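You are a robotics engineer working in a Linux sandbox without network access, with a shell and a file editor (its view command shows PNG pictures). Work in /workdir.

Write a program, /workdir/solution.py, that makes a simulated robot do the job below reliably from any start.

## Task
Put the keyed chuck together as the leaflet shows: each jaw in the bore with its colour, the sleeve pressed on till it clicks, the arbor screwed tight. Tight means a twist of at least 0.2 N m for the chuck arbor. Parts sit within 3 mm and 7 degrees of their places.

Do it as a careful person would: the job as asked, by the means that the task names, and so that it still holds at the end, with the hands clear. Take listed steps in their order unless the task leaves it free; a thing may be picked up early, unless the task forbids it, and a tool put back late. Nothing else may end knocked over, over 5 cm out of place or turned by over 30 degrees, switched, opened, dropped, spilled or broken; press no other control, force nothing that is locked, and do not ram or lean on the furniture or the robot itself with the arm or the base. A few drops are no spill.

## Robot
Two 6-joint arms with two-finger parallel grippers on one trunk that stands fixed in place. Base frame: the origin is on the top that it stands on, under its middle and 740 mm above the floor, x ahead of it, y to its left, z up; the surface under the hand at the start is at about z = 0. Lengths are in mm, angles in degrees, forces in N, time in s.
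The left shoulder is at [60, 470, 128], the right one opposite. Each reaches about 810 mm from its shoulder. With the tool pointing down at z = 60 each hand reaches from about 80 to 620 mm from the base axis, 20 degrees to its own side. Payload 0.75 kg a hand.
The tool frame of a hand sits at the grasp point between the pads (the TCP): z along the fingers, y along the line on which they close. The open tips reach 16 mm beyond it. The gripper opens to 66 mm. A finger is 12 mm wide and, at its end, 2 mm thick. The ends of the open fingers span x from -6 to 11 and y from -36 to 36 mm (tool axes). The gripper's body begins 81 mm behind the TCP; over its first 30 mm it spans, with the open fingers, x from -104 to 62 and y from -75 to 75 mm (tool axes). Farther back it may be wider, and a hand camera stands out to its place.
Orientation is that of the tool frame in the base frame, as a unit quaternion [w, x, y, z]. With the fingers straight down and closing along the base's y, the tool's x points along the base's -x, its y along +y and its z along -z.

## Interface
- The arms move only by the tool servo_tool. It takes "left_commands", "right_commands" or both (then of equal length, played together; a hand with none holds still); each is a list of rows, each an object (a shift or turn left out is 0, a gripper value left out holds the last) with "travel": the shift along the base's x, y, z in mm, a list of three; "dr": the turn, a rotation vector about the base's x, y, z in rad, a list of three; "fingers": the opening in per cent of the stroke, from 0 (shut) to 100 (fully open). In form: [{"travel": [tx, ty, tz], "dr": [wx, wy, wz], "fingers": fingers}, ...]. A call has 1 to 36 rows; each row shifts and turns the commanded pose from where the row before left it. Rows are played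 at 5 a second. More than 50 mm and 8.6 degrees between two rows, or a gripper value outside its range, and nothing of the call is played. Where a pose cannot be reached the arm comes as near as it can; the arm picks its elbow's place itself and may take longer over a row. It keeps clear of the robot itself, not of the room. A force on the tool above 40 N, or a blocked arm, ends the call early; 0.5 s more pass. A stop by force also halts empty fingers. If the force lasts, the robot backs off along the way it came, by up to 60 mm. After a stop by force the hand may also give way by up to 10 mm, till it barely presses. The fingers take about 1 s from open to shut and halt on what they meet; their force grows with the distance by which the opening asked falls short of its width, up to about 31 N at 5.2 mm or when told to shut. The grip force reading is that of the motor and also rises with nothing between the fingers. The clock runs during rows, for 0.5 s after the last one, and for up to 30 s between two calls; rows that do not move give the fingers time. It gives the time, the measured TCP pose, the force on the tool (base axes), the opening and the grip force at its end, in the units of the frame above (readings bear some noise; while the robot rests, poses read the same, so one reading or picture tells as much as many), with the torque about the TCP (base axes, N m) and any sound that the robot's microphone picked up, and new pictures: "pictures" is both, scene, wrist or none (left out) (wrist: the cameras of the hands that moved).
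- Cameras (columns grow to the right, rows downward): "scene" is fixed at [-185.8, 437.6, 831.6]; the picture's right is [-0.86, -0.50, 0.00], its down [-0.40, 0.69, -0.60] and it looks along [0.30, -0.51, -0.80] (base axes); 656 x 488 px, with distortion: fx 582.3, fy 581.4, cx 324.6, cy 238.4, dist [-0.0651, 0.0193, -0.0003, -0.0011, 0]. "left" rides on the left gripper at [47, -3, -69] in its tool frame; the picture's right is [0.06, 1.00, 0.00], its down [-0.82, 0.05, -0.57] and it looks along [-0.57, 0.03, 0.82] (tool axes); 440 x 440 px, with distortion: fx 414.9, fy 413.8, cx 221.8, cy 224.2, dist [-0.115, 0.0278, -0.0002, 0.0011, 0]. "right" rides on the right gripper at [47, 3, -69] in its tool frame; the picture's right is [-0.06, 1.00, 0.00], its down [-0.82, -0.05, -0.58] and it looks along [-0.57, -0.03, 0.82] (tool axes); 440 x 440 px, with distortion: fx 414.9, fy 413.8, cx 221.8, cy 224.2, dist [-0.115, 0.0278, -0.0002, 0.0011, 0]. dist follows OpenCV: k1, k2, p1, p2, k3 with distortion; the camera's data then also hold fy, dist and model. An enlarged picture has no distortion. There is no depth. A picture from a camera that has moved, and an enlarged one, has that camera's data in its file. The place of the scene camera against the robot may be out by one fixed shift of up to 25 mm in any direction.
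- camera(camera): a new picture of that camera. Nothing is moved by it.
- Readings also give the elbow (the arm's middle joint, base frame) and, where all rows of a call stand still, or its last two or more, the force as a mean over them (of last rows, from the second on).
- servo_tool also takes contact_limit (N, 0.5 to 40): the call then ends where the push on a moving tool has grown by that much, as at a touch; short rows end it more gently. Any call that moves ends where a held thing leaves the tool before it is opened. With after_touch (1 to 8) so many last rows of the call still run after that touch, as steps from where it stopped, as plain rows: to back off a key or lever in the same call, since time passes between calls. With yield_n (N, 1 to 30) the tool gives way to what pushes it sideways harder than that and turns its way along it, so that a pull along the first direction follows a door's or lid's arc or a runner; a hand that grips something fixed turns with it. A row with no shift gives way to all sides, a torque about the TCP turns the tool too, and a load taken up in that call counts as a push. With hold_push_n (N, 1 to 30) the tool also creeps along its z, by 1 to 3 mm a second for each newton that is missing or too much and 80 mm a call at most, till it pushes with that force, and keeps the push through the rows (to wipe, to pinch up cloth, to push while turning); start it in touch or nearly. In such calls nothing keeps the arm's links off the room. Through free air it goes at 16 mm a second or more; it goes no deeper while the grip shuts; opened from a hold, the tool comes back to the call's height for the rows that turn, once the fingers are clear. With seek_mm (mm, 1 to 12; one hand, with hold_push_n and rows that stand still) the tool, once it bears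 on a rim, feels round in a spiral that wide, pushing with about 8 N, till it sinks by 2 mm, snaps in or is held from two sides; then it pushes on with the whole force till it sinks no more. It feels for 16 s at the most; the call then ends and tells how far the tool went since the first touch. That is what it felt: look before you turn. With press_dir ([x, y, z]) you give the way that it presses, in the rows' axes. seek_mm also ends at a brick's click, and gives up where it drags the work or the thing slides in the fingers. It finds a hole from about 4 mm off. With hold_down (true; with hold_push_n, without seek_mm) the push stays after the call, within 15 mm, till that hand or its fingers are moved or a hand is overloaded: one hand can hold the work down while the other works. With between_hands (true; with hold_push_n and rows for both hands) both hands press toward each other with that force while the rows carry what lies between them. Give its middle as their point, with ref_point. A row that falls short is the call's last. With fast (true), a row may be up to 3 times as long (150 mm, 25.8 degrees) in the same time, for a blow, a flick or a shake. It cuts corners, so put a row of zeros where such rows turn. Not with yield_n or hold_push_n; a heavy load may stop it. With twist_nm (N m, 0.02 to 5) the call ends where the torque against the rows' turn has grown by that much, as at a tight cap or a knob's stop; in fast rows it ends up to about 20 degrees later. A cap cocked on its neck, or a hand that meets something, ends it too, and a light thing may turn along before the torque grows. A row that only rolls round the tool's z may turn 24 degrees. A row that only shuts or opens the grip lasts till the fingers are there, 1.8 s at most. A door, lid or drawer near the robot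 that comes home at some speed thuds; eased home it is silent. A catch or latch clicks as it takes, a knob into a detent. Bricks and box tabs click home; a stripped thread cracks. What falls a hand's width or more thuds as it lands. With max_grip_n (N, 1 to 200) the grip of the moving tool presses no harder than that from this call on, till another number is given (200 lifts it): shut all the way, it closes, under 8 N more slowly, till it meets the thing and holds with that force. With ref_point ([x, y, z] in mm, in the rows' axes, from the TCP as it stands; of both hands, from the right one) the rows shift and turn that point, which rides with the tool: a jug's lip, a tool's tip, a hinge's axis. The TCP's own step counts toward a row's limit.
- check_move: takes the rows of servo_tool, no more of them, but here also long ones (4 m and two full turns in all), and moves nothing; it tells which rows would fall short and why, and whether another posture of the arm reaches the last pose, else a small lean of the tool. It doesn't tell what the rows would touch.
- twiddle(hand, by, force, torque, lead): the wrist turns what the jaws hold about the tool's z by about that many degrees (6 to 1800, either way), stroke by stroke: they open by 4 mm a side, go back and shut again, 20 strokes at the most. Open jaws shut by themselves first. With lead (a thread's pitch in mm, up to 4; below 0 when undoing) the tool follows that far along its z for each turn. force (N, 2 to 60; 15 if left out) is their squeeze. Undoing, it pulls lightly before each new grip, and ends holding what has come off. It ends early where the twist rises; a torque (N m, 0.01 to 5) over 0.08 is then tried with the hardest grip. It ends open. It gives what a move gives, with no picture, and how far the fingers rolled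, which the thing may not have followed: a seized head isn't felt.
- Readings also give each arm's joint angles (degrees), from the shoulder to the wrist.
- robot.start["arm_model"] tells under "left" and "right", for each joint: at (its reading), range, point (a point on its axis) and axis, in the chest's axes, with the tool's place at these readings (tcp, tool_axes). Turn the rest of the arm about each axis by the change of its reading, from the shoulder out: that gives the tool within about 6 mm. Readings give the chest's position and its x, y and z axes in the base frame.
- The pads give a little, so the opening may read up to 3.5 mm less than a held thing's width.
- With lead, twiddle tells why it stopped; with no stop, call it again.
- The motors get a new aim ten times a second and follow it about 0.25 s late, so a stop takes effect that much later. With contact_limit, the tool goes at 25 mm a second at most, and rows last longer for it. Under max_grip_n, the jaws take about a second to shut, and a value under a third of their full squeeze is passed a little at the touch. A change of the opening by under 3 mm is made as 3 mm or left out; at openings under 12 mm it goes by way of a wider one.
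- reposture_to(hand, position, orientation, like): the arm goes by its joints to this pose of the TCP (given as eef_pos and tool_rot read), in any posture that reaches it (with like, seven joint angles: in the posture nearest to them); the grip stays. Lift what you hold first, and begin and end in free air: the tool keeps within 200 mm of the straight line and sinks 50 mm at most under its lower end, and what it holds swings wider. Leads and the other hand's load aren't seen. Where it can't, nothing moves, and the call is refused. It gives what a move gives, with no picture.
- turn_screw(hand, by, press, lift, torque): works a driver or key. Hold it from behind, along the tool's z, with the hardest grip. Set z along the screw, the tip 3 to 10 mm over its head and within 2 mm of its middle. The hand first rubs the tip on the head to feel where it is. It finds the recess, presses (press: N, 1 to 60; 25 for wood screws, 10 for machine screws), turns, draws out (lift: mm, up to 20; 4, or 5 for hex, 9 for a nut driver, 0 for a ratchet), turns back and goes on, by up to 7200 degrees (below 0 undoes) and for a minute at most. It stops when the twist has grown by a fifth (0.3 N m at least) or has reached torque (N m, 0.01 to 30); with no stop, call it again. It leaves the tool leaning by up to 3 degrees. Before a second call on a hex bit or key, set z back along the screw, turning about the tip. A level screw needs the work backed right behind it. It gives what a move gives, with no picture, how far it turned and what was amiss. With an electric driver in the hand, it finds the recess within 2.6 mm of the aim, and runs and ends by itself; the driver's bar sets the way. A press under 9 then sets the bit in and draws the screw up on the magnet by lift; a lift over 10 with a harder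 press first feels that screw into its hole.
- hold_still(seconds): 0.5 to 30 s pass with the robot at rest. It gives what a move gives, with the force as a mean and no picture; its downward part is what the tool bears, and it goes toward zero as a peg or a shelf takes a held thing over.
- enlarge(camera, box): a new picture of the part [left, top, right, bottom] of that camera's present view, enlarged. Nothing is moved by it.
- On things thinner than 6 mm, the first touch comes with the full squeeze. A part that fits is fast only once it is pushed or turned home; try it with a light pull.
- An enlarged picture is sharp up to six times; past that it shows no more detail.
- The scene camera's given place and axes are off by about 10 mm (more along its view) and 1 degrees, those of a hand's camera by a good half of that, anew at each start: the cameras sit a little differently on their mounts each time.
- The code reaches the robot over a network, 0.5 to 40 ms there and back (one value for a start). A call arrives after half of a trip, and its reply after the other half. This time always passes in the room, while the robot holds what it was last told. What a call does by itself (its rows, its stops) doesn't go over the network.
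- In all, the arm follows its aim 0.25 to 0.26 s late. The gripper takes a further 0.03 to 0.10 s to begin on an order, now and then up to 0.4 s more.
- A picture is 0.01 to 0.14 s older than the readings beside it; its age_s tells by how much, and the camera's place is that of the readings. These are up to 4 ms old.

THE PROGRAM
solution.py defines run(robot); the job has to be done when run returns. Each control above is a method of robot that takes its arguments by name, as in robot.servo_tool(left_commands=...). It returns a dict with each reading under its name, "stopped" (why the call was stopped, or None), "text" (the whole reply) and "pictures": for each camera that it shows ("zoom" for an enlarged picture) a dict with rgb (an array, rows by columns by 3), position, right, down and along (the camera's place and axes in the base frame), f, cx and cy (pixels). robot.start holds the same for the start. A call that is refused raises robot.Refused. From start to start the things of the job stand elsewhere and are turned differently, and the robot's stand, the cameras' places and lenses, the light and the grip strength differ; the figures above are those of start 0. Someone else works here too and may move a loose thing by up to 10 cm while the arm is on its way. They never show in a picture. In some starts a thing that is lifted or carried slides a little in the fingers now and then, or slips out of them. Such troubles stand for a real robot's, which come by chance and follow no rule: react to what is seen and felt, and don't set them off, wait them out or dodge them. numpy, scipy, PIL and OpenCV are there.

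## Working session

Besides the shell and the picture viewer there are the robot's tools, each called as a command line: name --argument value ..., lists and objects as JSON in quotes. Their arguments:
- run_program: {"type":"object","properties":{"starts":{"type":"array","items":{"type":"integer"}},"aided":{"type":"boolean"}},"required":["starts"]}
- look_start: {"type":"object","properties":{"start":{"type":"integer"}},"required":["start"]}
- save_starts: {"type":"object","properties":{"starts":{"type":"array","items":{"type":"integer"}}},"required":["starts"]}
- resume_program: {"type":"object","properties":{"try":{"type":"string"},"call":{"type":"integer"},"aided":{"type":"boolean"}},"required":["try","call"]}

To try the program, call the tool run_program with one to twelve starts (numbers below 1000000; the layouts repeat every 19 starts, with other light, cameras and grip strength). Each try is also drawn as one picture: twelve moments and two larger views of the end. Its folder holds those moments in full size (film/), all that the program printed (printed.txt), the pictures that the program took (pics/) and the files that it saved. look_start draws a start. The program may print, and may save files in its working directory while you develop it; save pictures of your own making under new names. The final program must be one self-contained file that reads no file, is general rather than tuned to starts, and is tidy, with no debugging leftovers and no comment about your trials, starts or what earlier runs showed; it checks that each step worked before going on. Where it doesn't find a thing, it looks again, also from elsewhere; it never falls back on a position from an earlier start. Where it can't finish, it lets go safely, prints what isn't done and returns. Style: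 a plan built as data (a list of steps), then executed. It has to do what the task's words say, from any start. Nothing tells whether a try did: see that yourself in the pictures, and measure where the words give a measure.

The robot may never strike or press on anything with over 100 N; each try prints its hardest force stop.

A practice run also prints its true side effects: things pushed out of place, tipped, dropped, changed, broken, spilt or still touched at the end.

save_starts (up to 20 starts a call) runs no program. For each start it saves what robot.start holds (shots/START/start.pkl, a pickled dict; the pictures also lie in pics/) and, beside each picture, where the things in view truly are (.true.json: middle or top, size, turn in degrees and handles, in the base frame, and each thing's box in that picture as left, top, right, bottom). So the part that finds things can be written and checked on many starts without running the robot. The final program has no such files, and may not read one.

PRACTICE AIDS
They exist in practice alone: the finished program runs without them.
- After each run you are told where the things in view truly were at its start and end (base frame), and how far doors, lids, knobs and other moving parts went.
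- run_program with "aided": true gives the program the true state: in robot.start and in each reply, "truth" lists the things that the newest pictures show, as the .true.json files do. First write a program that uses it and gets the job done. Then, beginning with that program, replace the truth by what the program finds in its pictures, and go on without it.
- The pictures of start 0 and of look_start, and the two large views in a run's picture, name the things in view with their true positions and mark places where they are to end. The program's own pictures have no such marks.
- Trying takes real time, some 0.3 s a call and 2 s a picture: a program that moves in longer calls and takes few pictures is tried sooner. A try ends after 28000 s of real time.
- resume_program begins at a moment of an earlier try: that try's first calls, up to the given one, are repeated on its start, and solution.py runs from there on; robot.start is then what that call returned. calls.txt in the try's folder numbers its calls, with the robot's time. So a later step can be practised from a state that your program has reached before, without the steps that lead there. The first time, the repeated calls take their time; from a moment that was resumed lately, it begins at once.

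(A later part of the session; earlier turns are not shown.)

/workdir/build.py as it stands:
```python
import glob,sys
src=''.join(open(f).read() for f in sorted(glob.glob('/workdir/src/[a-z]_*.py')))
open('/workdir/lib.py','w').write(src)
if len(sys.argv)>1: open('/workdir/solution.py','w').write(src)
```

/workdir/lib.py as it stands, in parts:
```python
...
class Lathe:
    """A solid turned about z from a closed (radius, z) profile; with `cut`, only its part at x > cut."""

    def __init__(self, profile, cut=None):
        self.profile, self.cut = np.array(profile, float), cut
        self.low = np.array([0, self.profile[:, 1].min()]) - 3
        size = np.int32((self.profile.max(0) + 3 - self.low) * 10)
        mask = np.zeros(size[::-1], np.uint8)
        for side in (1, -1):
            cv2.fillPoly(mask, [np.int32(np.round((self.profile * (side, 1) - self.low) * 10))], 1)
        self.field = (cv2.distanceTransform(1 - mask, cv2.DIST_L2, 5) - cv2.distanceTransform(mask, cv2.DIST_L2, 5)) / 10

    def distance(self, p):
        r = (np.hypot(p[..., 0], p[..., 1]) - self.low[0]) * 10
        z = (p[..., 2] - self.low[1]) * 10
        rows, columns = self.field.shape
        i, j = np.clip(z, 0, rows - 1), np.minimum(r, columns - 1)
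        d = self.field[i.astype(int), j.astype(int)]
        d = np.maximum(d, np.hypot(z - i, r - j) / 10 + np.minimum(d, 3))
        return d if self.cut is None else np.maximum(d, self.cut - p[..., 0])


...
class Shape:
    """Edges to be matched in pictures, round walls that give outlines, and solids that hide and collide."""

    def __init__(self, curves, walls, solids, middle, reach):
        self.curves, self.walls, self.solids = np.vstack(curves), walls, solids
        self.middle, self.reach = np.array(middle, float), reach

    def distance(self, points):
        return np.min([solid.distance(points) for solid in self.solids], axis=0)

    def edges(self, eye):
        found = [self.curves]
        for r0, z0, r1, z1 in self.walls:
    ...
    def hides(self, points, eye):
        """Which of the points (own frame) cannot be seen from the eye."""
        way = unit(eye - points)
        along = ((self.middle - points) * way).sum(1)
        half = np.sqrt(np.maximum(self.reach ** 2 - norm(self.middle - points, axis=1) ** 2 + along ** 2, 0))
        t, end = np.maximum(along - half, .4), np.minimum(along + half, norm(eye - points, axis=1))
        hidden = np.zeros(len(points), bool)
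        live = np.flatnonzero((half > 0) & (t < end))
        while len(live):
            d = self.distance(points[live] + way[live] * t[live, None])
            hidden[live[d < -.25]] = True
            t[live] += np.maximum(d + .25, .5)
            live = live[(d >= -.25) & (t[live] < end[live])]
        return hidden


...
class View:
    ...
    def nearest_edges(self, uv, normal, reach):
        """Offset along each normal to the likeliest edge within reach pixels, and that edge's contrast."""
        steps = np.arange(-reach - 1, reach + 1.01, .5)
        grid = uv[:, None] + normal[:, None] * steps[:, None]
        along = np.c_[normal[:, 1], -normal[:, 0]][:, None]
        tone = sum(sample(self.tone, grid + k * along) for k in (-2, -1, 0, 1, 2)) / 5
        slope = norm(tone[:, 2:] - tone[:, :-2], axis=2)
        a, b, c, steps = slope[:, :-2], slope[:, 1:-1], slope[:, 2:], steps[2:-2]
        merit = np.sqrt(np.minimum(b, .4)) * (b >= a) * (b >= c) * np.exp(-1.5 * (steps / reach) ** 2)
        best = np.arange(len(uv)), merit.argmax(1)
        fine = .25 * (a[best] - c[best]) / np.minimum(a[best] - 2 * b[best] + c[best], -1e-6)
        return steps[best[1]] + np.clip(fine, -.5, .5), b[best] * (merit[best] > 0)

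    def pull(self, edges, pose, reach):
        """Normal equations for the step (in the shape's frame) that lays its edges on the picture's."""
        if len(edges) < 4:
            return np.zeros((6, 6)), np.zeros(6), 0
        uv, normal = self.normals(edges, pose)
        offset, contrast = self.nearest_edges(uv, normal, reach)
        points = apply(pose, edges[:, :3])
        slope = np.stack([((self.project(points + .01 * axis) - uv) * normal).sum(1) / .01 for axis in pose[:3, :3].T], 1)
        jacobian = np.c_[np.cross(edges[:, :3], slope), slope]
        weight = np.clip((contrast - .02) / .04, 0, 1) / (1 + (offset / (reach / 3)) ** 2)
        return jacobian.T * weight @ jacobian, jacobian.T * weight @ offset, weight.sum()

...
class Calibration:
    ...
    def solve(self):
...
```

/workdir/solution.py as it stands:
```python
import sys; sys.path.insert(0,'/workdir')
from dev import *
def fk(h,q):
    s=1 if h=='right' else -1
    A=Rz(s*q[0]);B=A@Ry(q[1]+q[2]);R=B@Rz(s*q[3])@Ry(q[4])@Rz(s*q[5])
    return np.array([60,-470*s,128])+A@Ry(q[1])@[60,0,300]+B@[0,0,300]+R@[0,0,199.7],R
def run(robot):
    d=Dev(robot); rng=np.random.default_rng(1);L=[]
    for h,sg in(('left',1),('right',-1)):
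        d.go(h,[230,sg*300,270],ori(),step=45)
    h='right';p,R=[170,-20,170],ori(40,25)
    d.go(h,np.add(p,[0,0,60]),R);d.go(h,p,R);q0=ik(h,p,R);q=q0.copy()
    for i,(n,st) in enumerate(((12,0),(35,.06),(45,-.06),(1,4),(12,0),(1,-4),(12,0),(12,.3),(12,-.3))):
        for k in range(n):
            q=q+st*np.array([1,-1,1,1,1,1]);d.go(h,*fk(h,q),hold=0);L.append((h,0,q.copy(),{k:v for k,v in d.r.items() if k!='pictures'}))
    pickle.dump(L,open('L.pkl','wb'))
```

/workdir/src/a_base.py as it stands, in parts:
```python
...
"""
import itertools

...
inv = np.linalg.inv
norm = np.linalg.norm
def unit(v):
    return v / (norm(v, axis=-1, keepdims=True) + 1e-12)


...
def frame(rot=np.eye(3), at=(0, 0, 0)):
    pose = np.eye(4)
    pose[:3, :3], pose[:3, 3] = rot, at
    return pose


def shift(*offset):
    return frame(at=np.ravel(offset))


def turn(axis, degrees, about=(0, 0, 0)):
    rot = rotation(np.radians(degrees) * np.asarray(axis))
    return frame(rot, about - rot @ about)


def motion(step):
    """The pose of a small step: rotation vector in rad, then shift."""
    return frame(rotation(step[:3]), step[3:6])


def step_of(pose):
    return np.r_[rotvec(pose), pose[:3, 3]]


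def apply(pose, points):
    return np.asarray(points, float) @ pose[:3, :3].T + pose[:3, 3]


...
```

View /workdir/tmp/a.png

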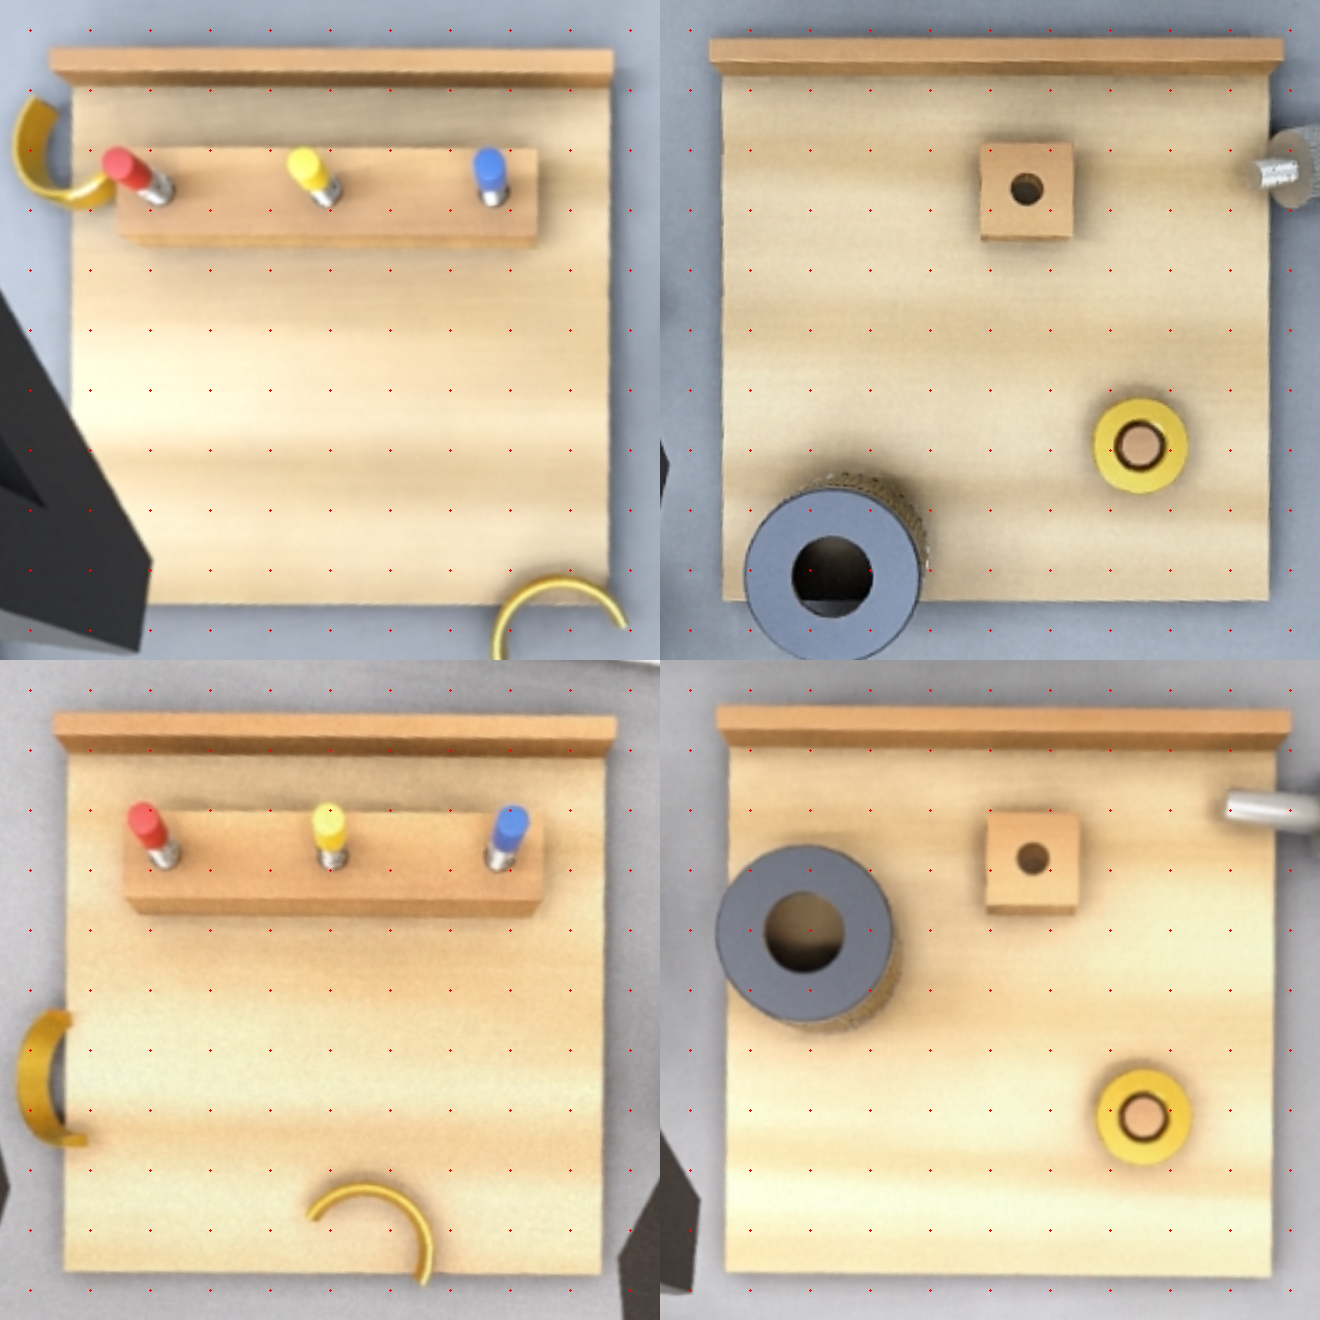

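```bash
cd /workdir && cat > src/b_shapes.py <<'EOF'


# ---------------------------------------------------------------- shapes
# An edge is a row of six numbers: a point and the direction of the edge there.


def circle(radius, z, centre=(0, 0), span=360, pitch=2.2):
    count = max(12, int(np.radians(span) * radius / pitch))
    a = np.radians((np.arange(count) + .5) / count * span - span / 2)
    return np.c_[centre[0] + radius * np.cos(a), centre[1] + radius * np.sin(a), 0 * a + z, -np.sin(a), np.cos(a), 0 * a]


def line(a, b, pitch=2.2):
    a, b = np.array(a, float), np.array(b, float)
    count = max(2, int(norm(b - a) / pitch))
    return np.c_[a + (np.arange(count)[:, None] + .5) / count * (b - a), np.tile(unit(b - a), (count, 1))]


def polygon(corners, pitch=2.2):
    return np.vstack([line(corners[i - 1], corners[i], pitch) for i in range(len(corners))])


def rectangle(x0, x1, y0, y1, z, pitch=2.2):
    return polygon([(x0, y0, z), (x1, y0, z), (x1, y1, z), (x0, y1, z)], pitch)


def lattice(*ranges):
    return np.stack(np.meshgrid(*ranges, indexing='ij'), -1).reshape(-1, len(ranges))


def rings(*spots, span=360, pitch=3):
    """Points on circles given as (radius, z)."""
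    return np.vstack([circle(r, z, span=span, pitch=pitch)[:, :3] for r, z in spots])


def placed(pose, edges):
    return np.c_[apply(pose, edges[:, :3]), edges[:, 3:] @ pose[:3, :3].T]


class Lathe:
    """A solid turned about z from a closed (radius, z) profile; with `cut`, only its part at x > cut."""

    def __init__(self, profile, cut=None):
        self.profile, self.cut = np.array(profile, float), cut
        self.low = np.array([0, self.profile[:, 1].min()]) - 12
        mask = np.zeros(np.int32((self.profile.max(0) + 12 - self.low) * 10)[::-1], np.uint8)
        for side in (1, -1):
            cv2.fillPoly(mask, [np.int32(np.round((self.profile * (side, 1) - self.low) * 10))], 1)
        self.field = (cv2.distanceTransform(1 - mask, cv2.DIST_L2, 5) - cv2.distanceTransform(mask, cv2.DIST_L2, 5)) / 10

    def distance(self, p):
        r, z = (np.hypot(p[..., 0], p[..., 1]) - self.low[0]) * 10 + .5, (p[..., 2] - self.low[1]) * 10 + .5
        i, j = np.clip(z, 0, len(self.field) - 1), np.minimum(r, self.field.shape[1] - 1)
        d, beyond = self.field[i.astype(int), j.astype(int)], np.hypot(z - i, r - j) / 10
        d = np.where(beyond > 0, np.maximum(d, beyond + 12), d)
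        return d if self.cut is None else np.maximum(d, self.cut - p[..., 0])

    def points(self):
        rim = np.vstack([line((*a, 0), (*b, 0), 4)[:, :2] for a, b in zip(self.profile, np.roll(self.profile, 1, 0)) if a[0] + b[0]])
        spots = [spot for spot in np.r_[self.profile, rim[::2]] if spot[0] > 0]
        return rings(*spots, span=360 if self.cut is None else 184, pitch=4)


class Block:
    def __init__(self, x0, x1, y0, y1, z0, z1):
        self.low, self.high = np.array([x0, y0, z0], float), np.array([x1, y1, z1], float)

    def distance(self, p):
        d = np.maximum(self.low - p, p - self.high)
        return norm(np.maximum(d, 0), axis=-1) + np.minimum(d.max(-1), 0)

    def points(self, pitch=18):
        points = lattice(*(np.linspace(a, b, 2 + int((b - a) / pitch)) for a, b in zip(self.low, self.high)))
        return points[self.distance(points) > -.01]


class Wedge:
    """A convex solid from faces given as (outward normal, point)."""

    def __init__(self, faces):
        self.normals = unit(np.array([normal for normal, _ in faces], float))
        self.levels = (self.normals * [point for _, point in faces]).sum(1)

    def distance(self, p):
        return (p @ self.normals.T - self.levels).max(-1)


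class Shape:
    """Edges to be matched in pictures, round walls that give outlines, and solids that hide and collide.

    `skin` lists points by their paint; `grain` holds edges that are there in kind but not in a known place.
    """

    def __init__(self, curves, walls, solids, middle, reach, skin=None, grain=()):
        self.curves, self.grain = np.vstack([np.zeros((0, 6)), *curves]), np.vstack([np.zeros((0, 6)), *grain])
        self.walls, self.solids, self.skin = walls, solids, skin or {}
        self.middle, self.reach = np.array(middle, float), reach
        self.round = isinstance(solids[0], Lathe) and solids[0].cut is None and len(solids) == 1

    @functools.cached_property
    def points(self):
        return np.vstack([solid.points() for solid in self.solids])

    def distance(self, points):
        return np.min([solid.distance(points) for solid in self.solids], axis=0)

    def edges(self, eye):
        found = [self.curves]
        for r0, z0, r1, z1 in self.walls:
            facing = (r0 + (r1 - r0) / (z1 - z0) * (eye[2] - z0)) / (np.hypot(*eye[:2]) + 1e-9)
            for side in (1, -1) if abs(facing) < 1 else ():
                a = np.arctan2(eye[1], eye[0]) + side * np.arccos(facing)
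                c, s = np.cos(a), np.sin(a)
                if self.solids[0].cut is None or c > .03:
                    found.append(line((r0 * c, r0 * s, z0), (r1 * c, r1 * s, z1), 1.4))
        return np.vstack(found)

    def hides(self, points, eye):
        """Which of the points (own frame) cannot be seen from the eye."""
        way = unit(eye - points)
        along = ((self.middle - points) * way).sum(1)
        half = np.sqrt(np.maximum(self.reach ** 2 - norm(self.middle - points, axis=1) ** 2 + along ** 2, 0))
        t, end = np.maximum(along - half, .4), np.minimum(along + half, norm(eye - points, axis=1))
        hidden = np.zeros(len(points), bool)
        live = np.flatnonzero((half > 0) & (t < end))
        while len(live):
            d = self.distance(points[live] + way[live] * t[live, None])
            hidden[live[d < -.25]] = True
            t[live] += np.maximum(d + .25, np.maximum(.5, t[live] / 25))
            live = live[(d >= -.25) & (t[live] < end[live])]
        return hidden


# The chuck body's frame: the origin on the table under its axis, the red bore towards +y.
STAND_TOP, COLLAR, SHOULDER, SPIGOT = 18.0, 60.9, 95.4, 100.15
BORE_RADIUS, BORE_LEAN, DOT_RADIUS = 13.9, 13.0, 39.8
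BORES = {'red': 90, 'yellow': 210, 'blue': 330}


def body_shape():
    curves = [rectangle(-55, 55, -50, 50, STAND_TOP, 4), circle(24.8, COLLAR), circle(27.95, 55.6), circle(27.95, 52.9, pitch=4),
              circle(12.15, SHOULDER), circle(8, SPIGOT, pitch=1.6), circle(5.2, SPIGOT, pitch=1.2)]
    skin = {}
    for colour, azimuth in BORES.items():
        marks = [circle(5.6, STAND_TOP, (DOT_RADIUS, 0), pitch=1.2), rectangle(20.14, 24.66, -3.26, 3.26, COLLAR, 1.2),
                 circle(5.05, COLLAR, (BORE_RADIUS, 0))]
        curves += [placed(turn(Z, azimuth), mark) for mark in marks]
        skin[colour] = apply(turn(Z, azimuth), rings((3, STAND_TOP)) + X * DOT_RADIUS)
    profile = [(0, 17), (25.35, 17), (25.35, 43.6), (20, 43.6), (20, 52.9), (27.95, 52.9), (27.95, 55.6), (24.8, 55.6),
               (24.8, COLLAR), (7.7, COLLAR), (12.15, 78.9), (12.15, SHOULDER), (8, SHOULDER), (8, SPIGOT), (0, SPIGOT)]
    walls = [(12.15, 78.9, 12.15, SHOULDER), (7.7, COLLAR, 12.15, 78.9), (25.35, STAND_TOP, 25.35, 43.6)]
    solids = [Lathe(profile), Block(-55, 55, -50, 50, 0, STAND_TOP), Block(-4, 4, -33, -24, 26, 35)]
    return Shape(curves, walls, solids, (0, 0, 25), 80, skin)


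def jaw_shape(colour):
    curves = [circle(4.2, 54, pitch=.9), circle(4.5, 38.7, pitch=1.4)]
    walls = [(4.5, 38.7, 4.5, 53.6), (4.35, 12, 4.35, 38.7), (1.8, 1, 4.35, 9)]
    solid = Lathe([(0, 0), (1.5, 0), (4.4, 9), (4.4, 38.7), (4.5, 38.7), (4.5, 53.6), (4.2, 54), (0, 54)])
    skin = {colour: rings((2, 54), (4.5, 51), (4.5, 47), (4.5, 42)), 'grey': rings((4.4, 34), (4.4, 28))}
    return Shape(curves, walls, [solid], (0, 0, 27), 28, skin)


def half_shape():
    profile, span = [(19.4, 0), (24.5, 0), (24.5, 8.3), (23.6, 10), (21.9, 10)], 176.8
    curves = [circle(r, z, span=span, pitch=pitch) for (r, z), pitch in zip(profile, (1.8, 1.8, 2.5, 3.5, 1.8))]
    curves += [placed(turn(Z, side * span / 2), polygon([(r, 0, z) for r, z in profile], 1)) for side in (1, -1)]
    skin = {'yellow': rings((22.7, 10), (22, 0), (24.5, 4), (20.6, 4.8), span=170, pitch=4)}
    return Shape(curves, [(24.5, 0, 24.5, 8.3)], [Lathe(profile, .6)], (12.5, 0, 5), 28, skin)


def sleeve_shape():
    curves = [circle(27.2, 37.9, pitch=3), circle(26.25, 39, pitch=3), circle(12.4, 39, pitch=1.5), circle(27.2, 0, pitch=6),
              circle(24.9, 0, pitch=6)]
    solid = Lathe([(24.9, 0), (27.3, 0), (27.3, 37.9), (26.25, 39), (12.4, 39), (12.4, 36), (24.9, 36)])
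    skin = {'grey': rings((16, 39), (23, 39), pitch=8), 'dark': rings((27.3, 12), (27.3, 26), pitch=10)}
    return Shape(curves, [(27.4, 5, 27.4, 37)], [solid], (0, 0, 19.5), 34, skin)


def ring_shape():
    curves = [circle(16, 4.6, pitch=1.5), circle(16, .4, pitch=1.5), circle(9.1, 5), circle(8.3, 4.2), circle(9.1, 0), circle(8.3, .8)]
    solid = Lathe([(9.1, 0), (15.6, 0), (16, .4), (16, 4.6), (15.6, 5), (9.1, 5), (8.3, 4.2), (8.3, .8)])
    return Shape(curves, [(16, .4, 16, 4.6)], [solid], (0, 0, 2.5), 17, {'yellow': rings((12.5, 5), (12.5, 0), (16, 2.5), pitch=4)})


def arbor_shape():
    curves = [circle(13, 14, pitch=1.6), circle(13, 30, pitch=1.6), circle(5.6, 66, pitch=1.2), circle(4.3, 0, pitch=1.6),
              circle(6, 30)]
    walls = [(4.8, 1, 4.8, 14), (13, 14, 13, 30), (6, 30, 6, 65.5)]
    solid = Lathe([(0, 0), (4, 0), (4.8, 1), (4.8, 14), (13, 14), (13, 30), (6, 30), (6, 65.5), (5.5, 66), (0, 66)])
    grain = [line(point, point + 12 * Z, 3) for point in rings((13, 16), pitch=4)]
    skin = {'grey': rings((13, 18), (13, 26), (6, 40), (6, 58), (9.5, 30), pitch=6)}
    return Shape(curves, walls, [solid], (0, 0, 33), 35, skin, grain)


def board_shape(fitting, holes, peg=()):
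    x0, x1, y0, y1, _, top = fitting
    curves = [rectangle(-95, 95, -95, 87, 9, 6), rectangle(-95, 95, 87, 95, 25, 6), rectangle(x0, x1, y0, y1, top, 4)]
    solids = [Block(-95, 95, -95, 95, 0, 9), Block(-95, 95, 87, 95, 0, 25), Block(*fitting), *peg]
    return Shape(curves + [circle(5.2, top, hole) for hole in holes], [], solids, (0, 0, 9), 140)


def finger_corners(width, depth, side):
    """The four corners of a finger's cross-section at a depth behind its tip."""
    inner, outer = width / 2 + .07 * depth, width / 2 + min(.25 + .376 * depth, 24)
    return np.array([(x, side * y, TIP - depth) for x in (-5.2 - .287 * depth, 5.2 + .228 * depth) for y in (inner, outer)])


def fingers_shape(width):
    curves, solids = [], []
    for side in (1, -1):
        near, middle, far = (finger_corners(width, depth, side) for depth in (0, 30, 50))
        curves += [line(near[0], near[2], .8), line(near[0], far[0], 1.5), line(near[3], middle[3], 1.5)]
        solids.append(Wedge([(Z, near[0]), (-Z, -70 * Z), ((-1, 0, .287), near[0] - .3 * X), ((1, 0, .228), near[2] + .3 * X),
                             ((0, -side, -.07), near[0] - .3 * side * Y), ((0, side, .376), near[1] + .8 * side * Y)]))
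    return Shape(curves, [], solids, (0, 0, 0), 95)


@functools.cache
def hand_points(width):
    """Points on the fingers, and on the bulk behind them, in the grip's frame."""
    fingers = []
    for side, depth in itertools.product((1, -1), (0, 3, 6, 10, 14, 19, 25, 32, 40, 50, 62, 75)):
        corners = finger_corners(width, depth, side) + np.outer([0, 1, 0, 1], side * Y) * max(0, 1.5 - depth / 4)
        fingers += [corners[:2] + share * (corners[2:] - corners[:2]) for share in np.linspace(0, 1, 3 + depth // 16)]
    bulk = [Block(-32, 30, -77, 77, -112, -72), Block(30, 66, -14, 14, -95, -62), Block(-110, -32, -30, 30, -150, -98),
            Block(-38, 38, -38, 38, -230, -112)]
    return np.vstack(fingers), np.vstack([block.points(24) for block in bulk])


TIP = 16
BODY, HALF, SLEEVE, RING, ARBOR = body_shape(), half_shape(), sleeve_shape(), ring_shape(), arbor_shape()
JAW_BOARD = board_shape((-70, 70, 30, 60, 0, 31), [])
SLEEVE_BOARD = board_shape((-5, 25, 30, 60, 0, 25), [(10, 45)], [Block(40, 56, -48, -32, 0, 16.5), Block(43, 53, -45, -35, 0, 22)])
EOF
sed -i 's/^import itertools/import functools\nimport itertools/' src/a_base.py
cat > src/c_vision.py <<'EOF'


# ---------------------------------------------------------------- pictures


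def sample(image, uv):
    uv = np.asarray(uv, np.float32)
    flat = uv.reshape(-1, uv.shape[-2], 2)
    out = cv2.remap(image, flat[..., 0], flat[..., 1], cv2.INTER_LINEAR, borderMode=cv2.BORDER_REPLICATE)
    return out.reshape(uv.shape[:-1] + image.shape[2:])


def ramp(value, low, high):
    return np.clip((value - low) / (high - low), 0, 1)


def facing(tone, blur):
    """For eight directions, how clearly an edge lies across it within about `blur` pixels."""
    tone = cv2.GaussianBlur(tone, (0, 0), max(.5, blur / 4))
    gx, gy = (cv2.Sobel(tone, -1, *order) / 8 for order in ((1, 0), (0, 1)))
    xx, xy, yy = (gx * gx).sum(2), (gx * gy).sum(2), (gy * gy).sum(2)
    slopes = [np.sqrt(np.abs(xx * c * c + 2 * xy * c * s + yy * s * s))
              for c, s in np.float32([(np.cos(a), np.sin(a)) for a in np.arange(8) * np.pi / 8])]
    disc, maps = cv2.getStructuringElement(cv2.MORPH_ELLIPSE, (2 * int(blur / 2) + 1,) * 2), []
    for k, across in enumerate(slopes):
        clear = np.clip((across - 1.5 * slopes[k - 4] - .004) / (across + .02), 0, 1)
        maps.append(cv2.GaussianBlur(cv2.dilate(clear, disc), (0, 0), max(.4, blur / 3)))
    return np.array(maps) - .7 * np.mean(maps, 0)


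def direction_bins(normal):
    return np.int32(np.round(np.arctan2(normal[..., 1], normal[..., 0]) / (np.pi / 8))) % 8


class View:
    """One picture with its lens, the camera's pose, and the (shape, pose) pairs that the hand puts in front of it."""

    def __init__(self, picture, pose):
        self.rgb, self.pose, self.covers = np.asarray(picture['rgb']), pose, []
        self.size = np.array(self.rgb.shape[1::-1])
        self.focal = np.array([picture['f'], picture.get('fy', picture['f'])])
        self.centre = np.array([picture['cx'], picture['cy']])
        self.dist = np.array(picture.get('dist', [0] * 5), float)
        self.tone = cv2.GaussianBlur(np.log(self.rgb.astype(np.float32) + 25), (0, 0), .7)

    @functools.cached_property
    def paints(self):
        """For each paint, how much each pixel looks like it (0 to 1)."""
        red, green, blue = self.tone.transpose(2, 0, 1)
        warm, gold = red - green, green - blue
        return {'red': ramp(warm - np.abs(gold), .12, .3), 'yellow': ramp(gold - 1.2 * np.abs(warm - .03), .24, .44),
                'blue': ramp(blue - red, .36, .52) * ramp(blue, 4.4, 4.7), 'grey': ramp(red - blue, .36, .2) * ramp(blue - red, .55, .4),
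                'dark': ramp(green, 4.9, 4.5)}

    @functools.cached_property
    def facing(self):
        return facing(self.tone, 3)

    def project(self, points):
        points = (points - self.pose[:3, 3]) @ self.pose[:3, :3]
        x = np.clip(points[..., :2] / np.maximum(points[..., 2:], 1), -1.5, 1.5)
        k1, k2, p1, p2, _ = self.dist
        a, b = x[..., :1], x[..., 1:]
        r2 = a * a + b * b
        x = x * (1 + k1 * r2 + k2 * r2 ** 2) + np.concatenate(
            [2 * p1 * a * b + p2 * (r2 + 2 * a * a), p1 * (r2 + 2 * b * b) + 2 * p2 * a * b], -1)
        return x * self.focal + self.centre

    def ray(self, uv):
        x = cv2.undistortPoints(np.reshape((uv - self.centre) / self.focal, (1, 1, 2)), np.eye(3), self.dist)
        return self.pose[:3, :3] @ unit(np.r_[x.ravel(), 1])

    def at_height(self, uv, z):
        way = self.ray(uv)
        return self.pose[:3, 3] + way * (z - self.pose[2, 3]) / min(way[2], -.05)

    def blobs(self, paint, least):
        count, _, stats, centres = cv2.connectedComponentsWithStats(np.uint8(self.paints[paint] > .5))
        return [centres[k] for k in range(1, count) if stats[k, cv2.CC_STAT_AREA] >= least]

    def holds(self, uv, margin=3):
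        return ((uv > margin) & (uv < self.size - 1 - margin)).all(-1)

    def shows(self, points, covers):
        seen = self.holds(self.project(points)) & (points[:, 2] > -3)
        for shape, pose in [*covers, *self.covers]:
            back = inv(pose)
            seen[seen] = ~shape.hides(apply(back, points[seen]), apply(back, self.pose[:3, 3]))
        return seen

    def outline(self, shape, pose, covers=()):
        """The shape's edges that this picture should show; covers are (shape, pose) pairs that may hide it."""
        edges = shape.edges(apply(inv(pose), self.pose[:3, 3]))
        return edges[self.shows(apply(pose, edges[:, :3]), [(shape, pose), *covers])]

    def normals(self, edges, pose):
        edges = placed(pose, edges)
        uv = self.project(edges[:, :3])
        along = unit(self.project(edges[:, :3] + .01 * edges[:, 3:]) - uv)
        return uv, np.c_[-along[:, 1], along[:, 0]]

    def nearest_edges(self, uv, normal, reach):
        """Offset along each normal to the likeliest edge within reach pixels, and that edge's contrast."""
        steps = np.arange(-reach - 1, reach + 1.01, .5)
        grid = uv[:, None] + normal[:, None] * steps[:, None]
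        along = np.c_[normal[:, 1], -normal[:, 0]][:, None]
        tone = sum(sample(self.tone, grid + k * along) for k in (-2, -1, 0, 1, 2)) / 5
        slope = norm(tone[:, 2:] - tone[:, :-2], axis=2)
        a, b, c, steps = slope[:, :-2], slope[:, 1:-1], slope[:, 2:], steps[2:-2]
        merit = np.sqrt(np.minimum(b, .4)) * (b >= a) * (b >= c) * np.exp(-1.5 * (steps / reach) ** 2)
        best = np.arange(len(uv)), merit.argmax(1)
        fine = .25 * (a[best] - c[best]) / np.minimum(a[best] - 2 * b[best] + c[best], -1e-6)
        return steps[best[1]] + np.clip(fine, -.5, .5), b[best] * (merit[best] > 0)

    def pull(self, edges, pose, reach):
        """Normal equations for the step (in the shape's frame) that lays its edges on the picture's."""
        if len(edges) < 4:
            return np.zeros((6, 6)), np.zeros(6)
        uv, normal = self.normals(edges, pose)
        offset, contrast = self.nearest_edges(uv, normal, reach)
        points = apply(pose, edges[:, :3])
        slope = np.stack([((self.project(points + .01 * axis) - uv) * normal).sum(1) / .01 for axis in pose[:3, :3].T], 1)
        jacobian = np.c_[np.cross(edges[:, :3], slope), slope]
        weight = ramp(contrast, .02, .06) / (1 + (3 * offset / reach) ** 2) / reach ** 2
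        return jacobian.T * weight @ jacobian, jacobian.T * weight @ offset

    def slide(self, shape, pose, pixels, covers=(), scales=(1,)):
        """The pose, shifted across and along the view, whose edges fit best."""
        edges, eye = self.outline(shape, pose, covers), self.pose[:3, 3]
        maps = np.pad(self.facing, ((0, 0), (pixels,) * 2, (pixels,) * 2))
        sight, best = apply(pose, shape.middle) - eye, (0, pose)
        for scale in scales:
            trial = shift(sight * (scale - 1)) @ pose
            uv, normal = self.normals(edges, trial)
            inside = self.holds(uv, 0)
            score = np.zeros((2 * pixels + 1,) * 2, np.float32)
            for (u, v), k in zip(np.int32(uv[inside] + .5), direction_bins(normal[inside])):
                score += maps[k, v:v + 2 * pixels + 1, u:u + 2 * pixels + 1]
            if score.max() > best[0]:
                move = np.array(np.unravel_index(score.argmax(), score.shape))[::-1] - pixels
                way, level = self.ray(self.project(eye + sight) + move), self.pose[:3, 2]
                best = score.max(), shift((way * (sight @ level) / (way @ level) - sight) * scale) @ trial
        return best[1]

    def agreement(self, edges, pose):
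        """For each edge, how well the picture shows it just there and in that direction (0 to 1)."""
        if not len(edges):
            return np.zeros(0)
        uv, normal = self.normals(edges, pose)
        offset, contrast = self.nearest_edges(uv, normal, 3)
        there, along = uv + normal * offset[:, None], np.c_[normal[:, 1], -normal[:, 0]]
        across, lengthwise = (norm(sample(self.tone, there + way) - sample(self.tone, there - way), axis=1) for way in (normal, along))
        return ramp(contrast, .02, .05) * np.exp(-(offset / 1.4) ** 2) * ramp(lengthwise / (across + 1e-6), 1, .4)

    def painted(self, shape, pose, covers=()):
        """For each visible point of the skin, how well it has its paint (0 to 1)."""
        marks = [np.zeros(0)]
        for paint, points in shape.skin.items():
            points = apply(pose, points)
            points = points[self.shows(points, [(shape, pose), *covers])]
            if len(points):
                marks.append(sample(self.paints[paint], self.project(points)))
        return np.concatenate(marks)


Match = collections.namedtuple('Match', 'pose share paint count information')


def stiffness(shape, pose, spread, axes=np.eye(3)):
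    """The weight matrix of a doubt (degrees, mm; one or three of each, along the axes) about a shape's middle."""
    carry = np.kron(np.eye(2), axes.T @ pose[:3, :3]) @ np.block([[np.eye(3), np.zeros((3, 3))], [np.cross(shape.middle, np.eye(3)), np.eye(3)]])
    return carry.T / np.r_[np.radians(spread[0]) * np.ones(3), spread[1] * np.ones(3)] ** 2 @ carry


def fit(views, shape, pose, spread, covers=(), reaches=(8, 5, 3, 2), axes=np.eye(3), slop=(.15, .5), guess=None):
    """Lays a shape's edges on those of the pictures, each of which may be off by the slop.

    The Match tells the share of the visible edges and of the paint that the pictures bear out.
    """
    prior, tie, believed = stiffness(shape, pose, spread, axes), stiffness(shape, pose, slop), pose
    pose, own = pose if guess is None else guess, np.zeros((len(views), 6))
    for i, reach in enumerate(reaches):
        if i % 2 == 0:
            outlines = [view.outline(shape, pose, covers) for view in views]
        for _ in range(3):
            terms = [view.pull(edges, pose @ motion(step), reach) for view, edges, step in zip(views, outlines, own)]
            terms = [(h, g + h @ step, inv(h + tie)) for (h, g), step in zip(terms, own)]
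            common = np.linalg.solve(prior + sum(tie @ soft @ h for h, _, soft in terms),
                                     sum(tie @ soft @ g for _, g, soft in terms) - prior @ step_of(inv(believed) @ pose))
            pose, own = pose @ motion(common), [soft @ (g - h @ common) for h, g, soft in terms]
    marks = np.concatenate([view.agreement(edges, pose @ motion(step)) for view, edges, step in zip(views, outlines, own)])
    paint = np.concatenate([view.painted(shape, pose @ motion(step), covers) for view, step in zip(views, own)])
    return Match(pose, marks.sum() / (len(marks) + 4), (paint.sum() + .5) / (len(paint) + 1), len(marks), sum(h for h, _, _ in terms))


class Chart:
    """The edges and paints of several pictures from above, drawn level by level on a grid over the table."""
    BORDER, LEVEL = 50, 3

    def __init__(self, views, box, cell=1.25):
        self.views, self.cell, self.levels = views, cell, {}
        self.grid = np.stack(np.meshgrid(np.arange(box[0], box[1], cell), np.arange(box[2], box[3], cell)), -1)
        self.clear = []
        for view in views:
            pixels = lattice(*[np.arange(2, view.size[0], 8)] * 2)[:, ::-1]
            far = view.pose[:3, 3] + 150 * unit(np.c_[(pixels - view.centre) / view.focal, np.ones(len(pixels))]) @ view.pose[:3, :3].T
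            hidden = np.zeros(len(far), bool)
            for shape, pose in view.covers:
                hidden |= shape.hides(apply(inv(pose), far), apply(inv(pose), view.pose[:3, 3]))
            hidden = cv2.dilate(np.float32(hidden).reshape(int(np.sqrt(len(far))), -1), np.ones((3, 3)))
            self.clear.append(cv2.resize(1 - hidden, tuple(view.size)))

    def level(self, index):
        if index not in self.levels:
            points = np.dstack([self.grid, np.full(self.grid.shape[:2], index * self.LEVEL)])
            total, count = 0, 0
            for view, clear in zip(self.views, self.clear):
                uv = view.project(points)
                seen = sample(clear, uv) * view.holds(uv)
                maps = [*facing(sample(view.tone, uv), 2), *(sample(paint, uv) for paint in view.paints.values())]
                total, count = total + np.array(maps) * seen, count + seen
            self.levels[index] = np.pad(np.float16(total / (count + .25)), ((0, 0), (self.BORDER,) * 2, (self.BORDER,) * 2))
        return self.levels[index]

    def score(self, shape, pose, covers=()):
        """How well the shape fits at each cell, with its middle there and its turn and height as in the pose."""
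        pose = shift(*-apply(pose, shape.middle)[:2], 0) @ pose
        eye, (rows, columns) = apply(inv(pose), 350 * Z), self.grid.shape[:2]
        edges = np.vstack([shape.edges(eye), shape.grain])
        edges = placed(pose, edges[~shape.hides(edges[:, :3], eye)])
        edges = edges[np.abs(edges[:, 5]) < .85]
        edges = edges[::1 + len(edges) // 110]
        layers = [(edges[:, :3], direction_bins(np.c_[-edges[:, 4], edges[:, 3]]), 1 / (len(edges) + 15))]
        for paint, points in shape.skin.items():
            points = apply(pose, points[~shape.hides(points, eye)])
            weight = (.15 if paint in ('grey', 'dark') else .5) / (len(points) + 1)
            layers.append((points, [8 + list(self.views[0].paints).index(paint)] * len(points), weight))
        score = np.zeros((rows, columns), np.float32)
        for points, channels, weight in layers:
            part = np.zeros_like(score)
            for (u, v, k), channel in zip(np.int32(np.round(points / (self.cell, self.cell, self.LEVEL))), channels):
                part += self.level(k)[channel, self.BORDER + v:, self.BORDER + u:][:rows, :columns]
            score += weight * part
        return score

    def peaks(self, shape, poses, count, allowed=True):
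        """The best places for a shape that may lie in any of the poses, shifted over the table."""
        found = []
        for pose in poses:
            score = self.score(shape, pose) * allowed
            for _ in range(2):
                row, column = np.unravel_index(score.argmax(), score.shape)
                found.append((score[row, column], shift(*self.grid[row, column] - apply(pose, shape.middle)[:2], 0) @ pose))
                cv2.circle(score, (int(column), int(row)), int(15 / self.cell), 0, -1)
        found.sort(key=lambda entry: -entry[0])
        kept, places = [], []
        for score, pose in found:
            place = apply(pose, shape.middle)[:2]
            if sum(norm(place - other) < 20 for other in places) < count // 3 and len(kept) < count:
                kept.append(pose)
                places.append(place)
        return kept
EOF
sed -i 's/^import functools/import collections\nimport functools/' src/a_base.py; sed -i 's/np.float16(total/np.float32(total/' src/c_vision.py; python build.py; python -c "import lib"
```

```text
(no output)
```

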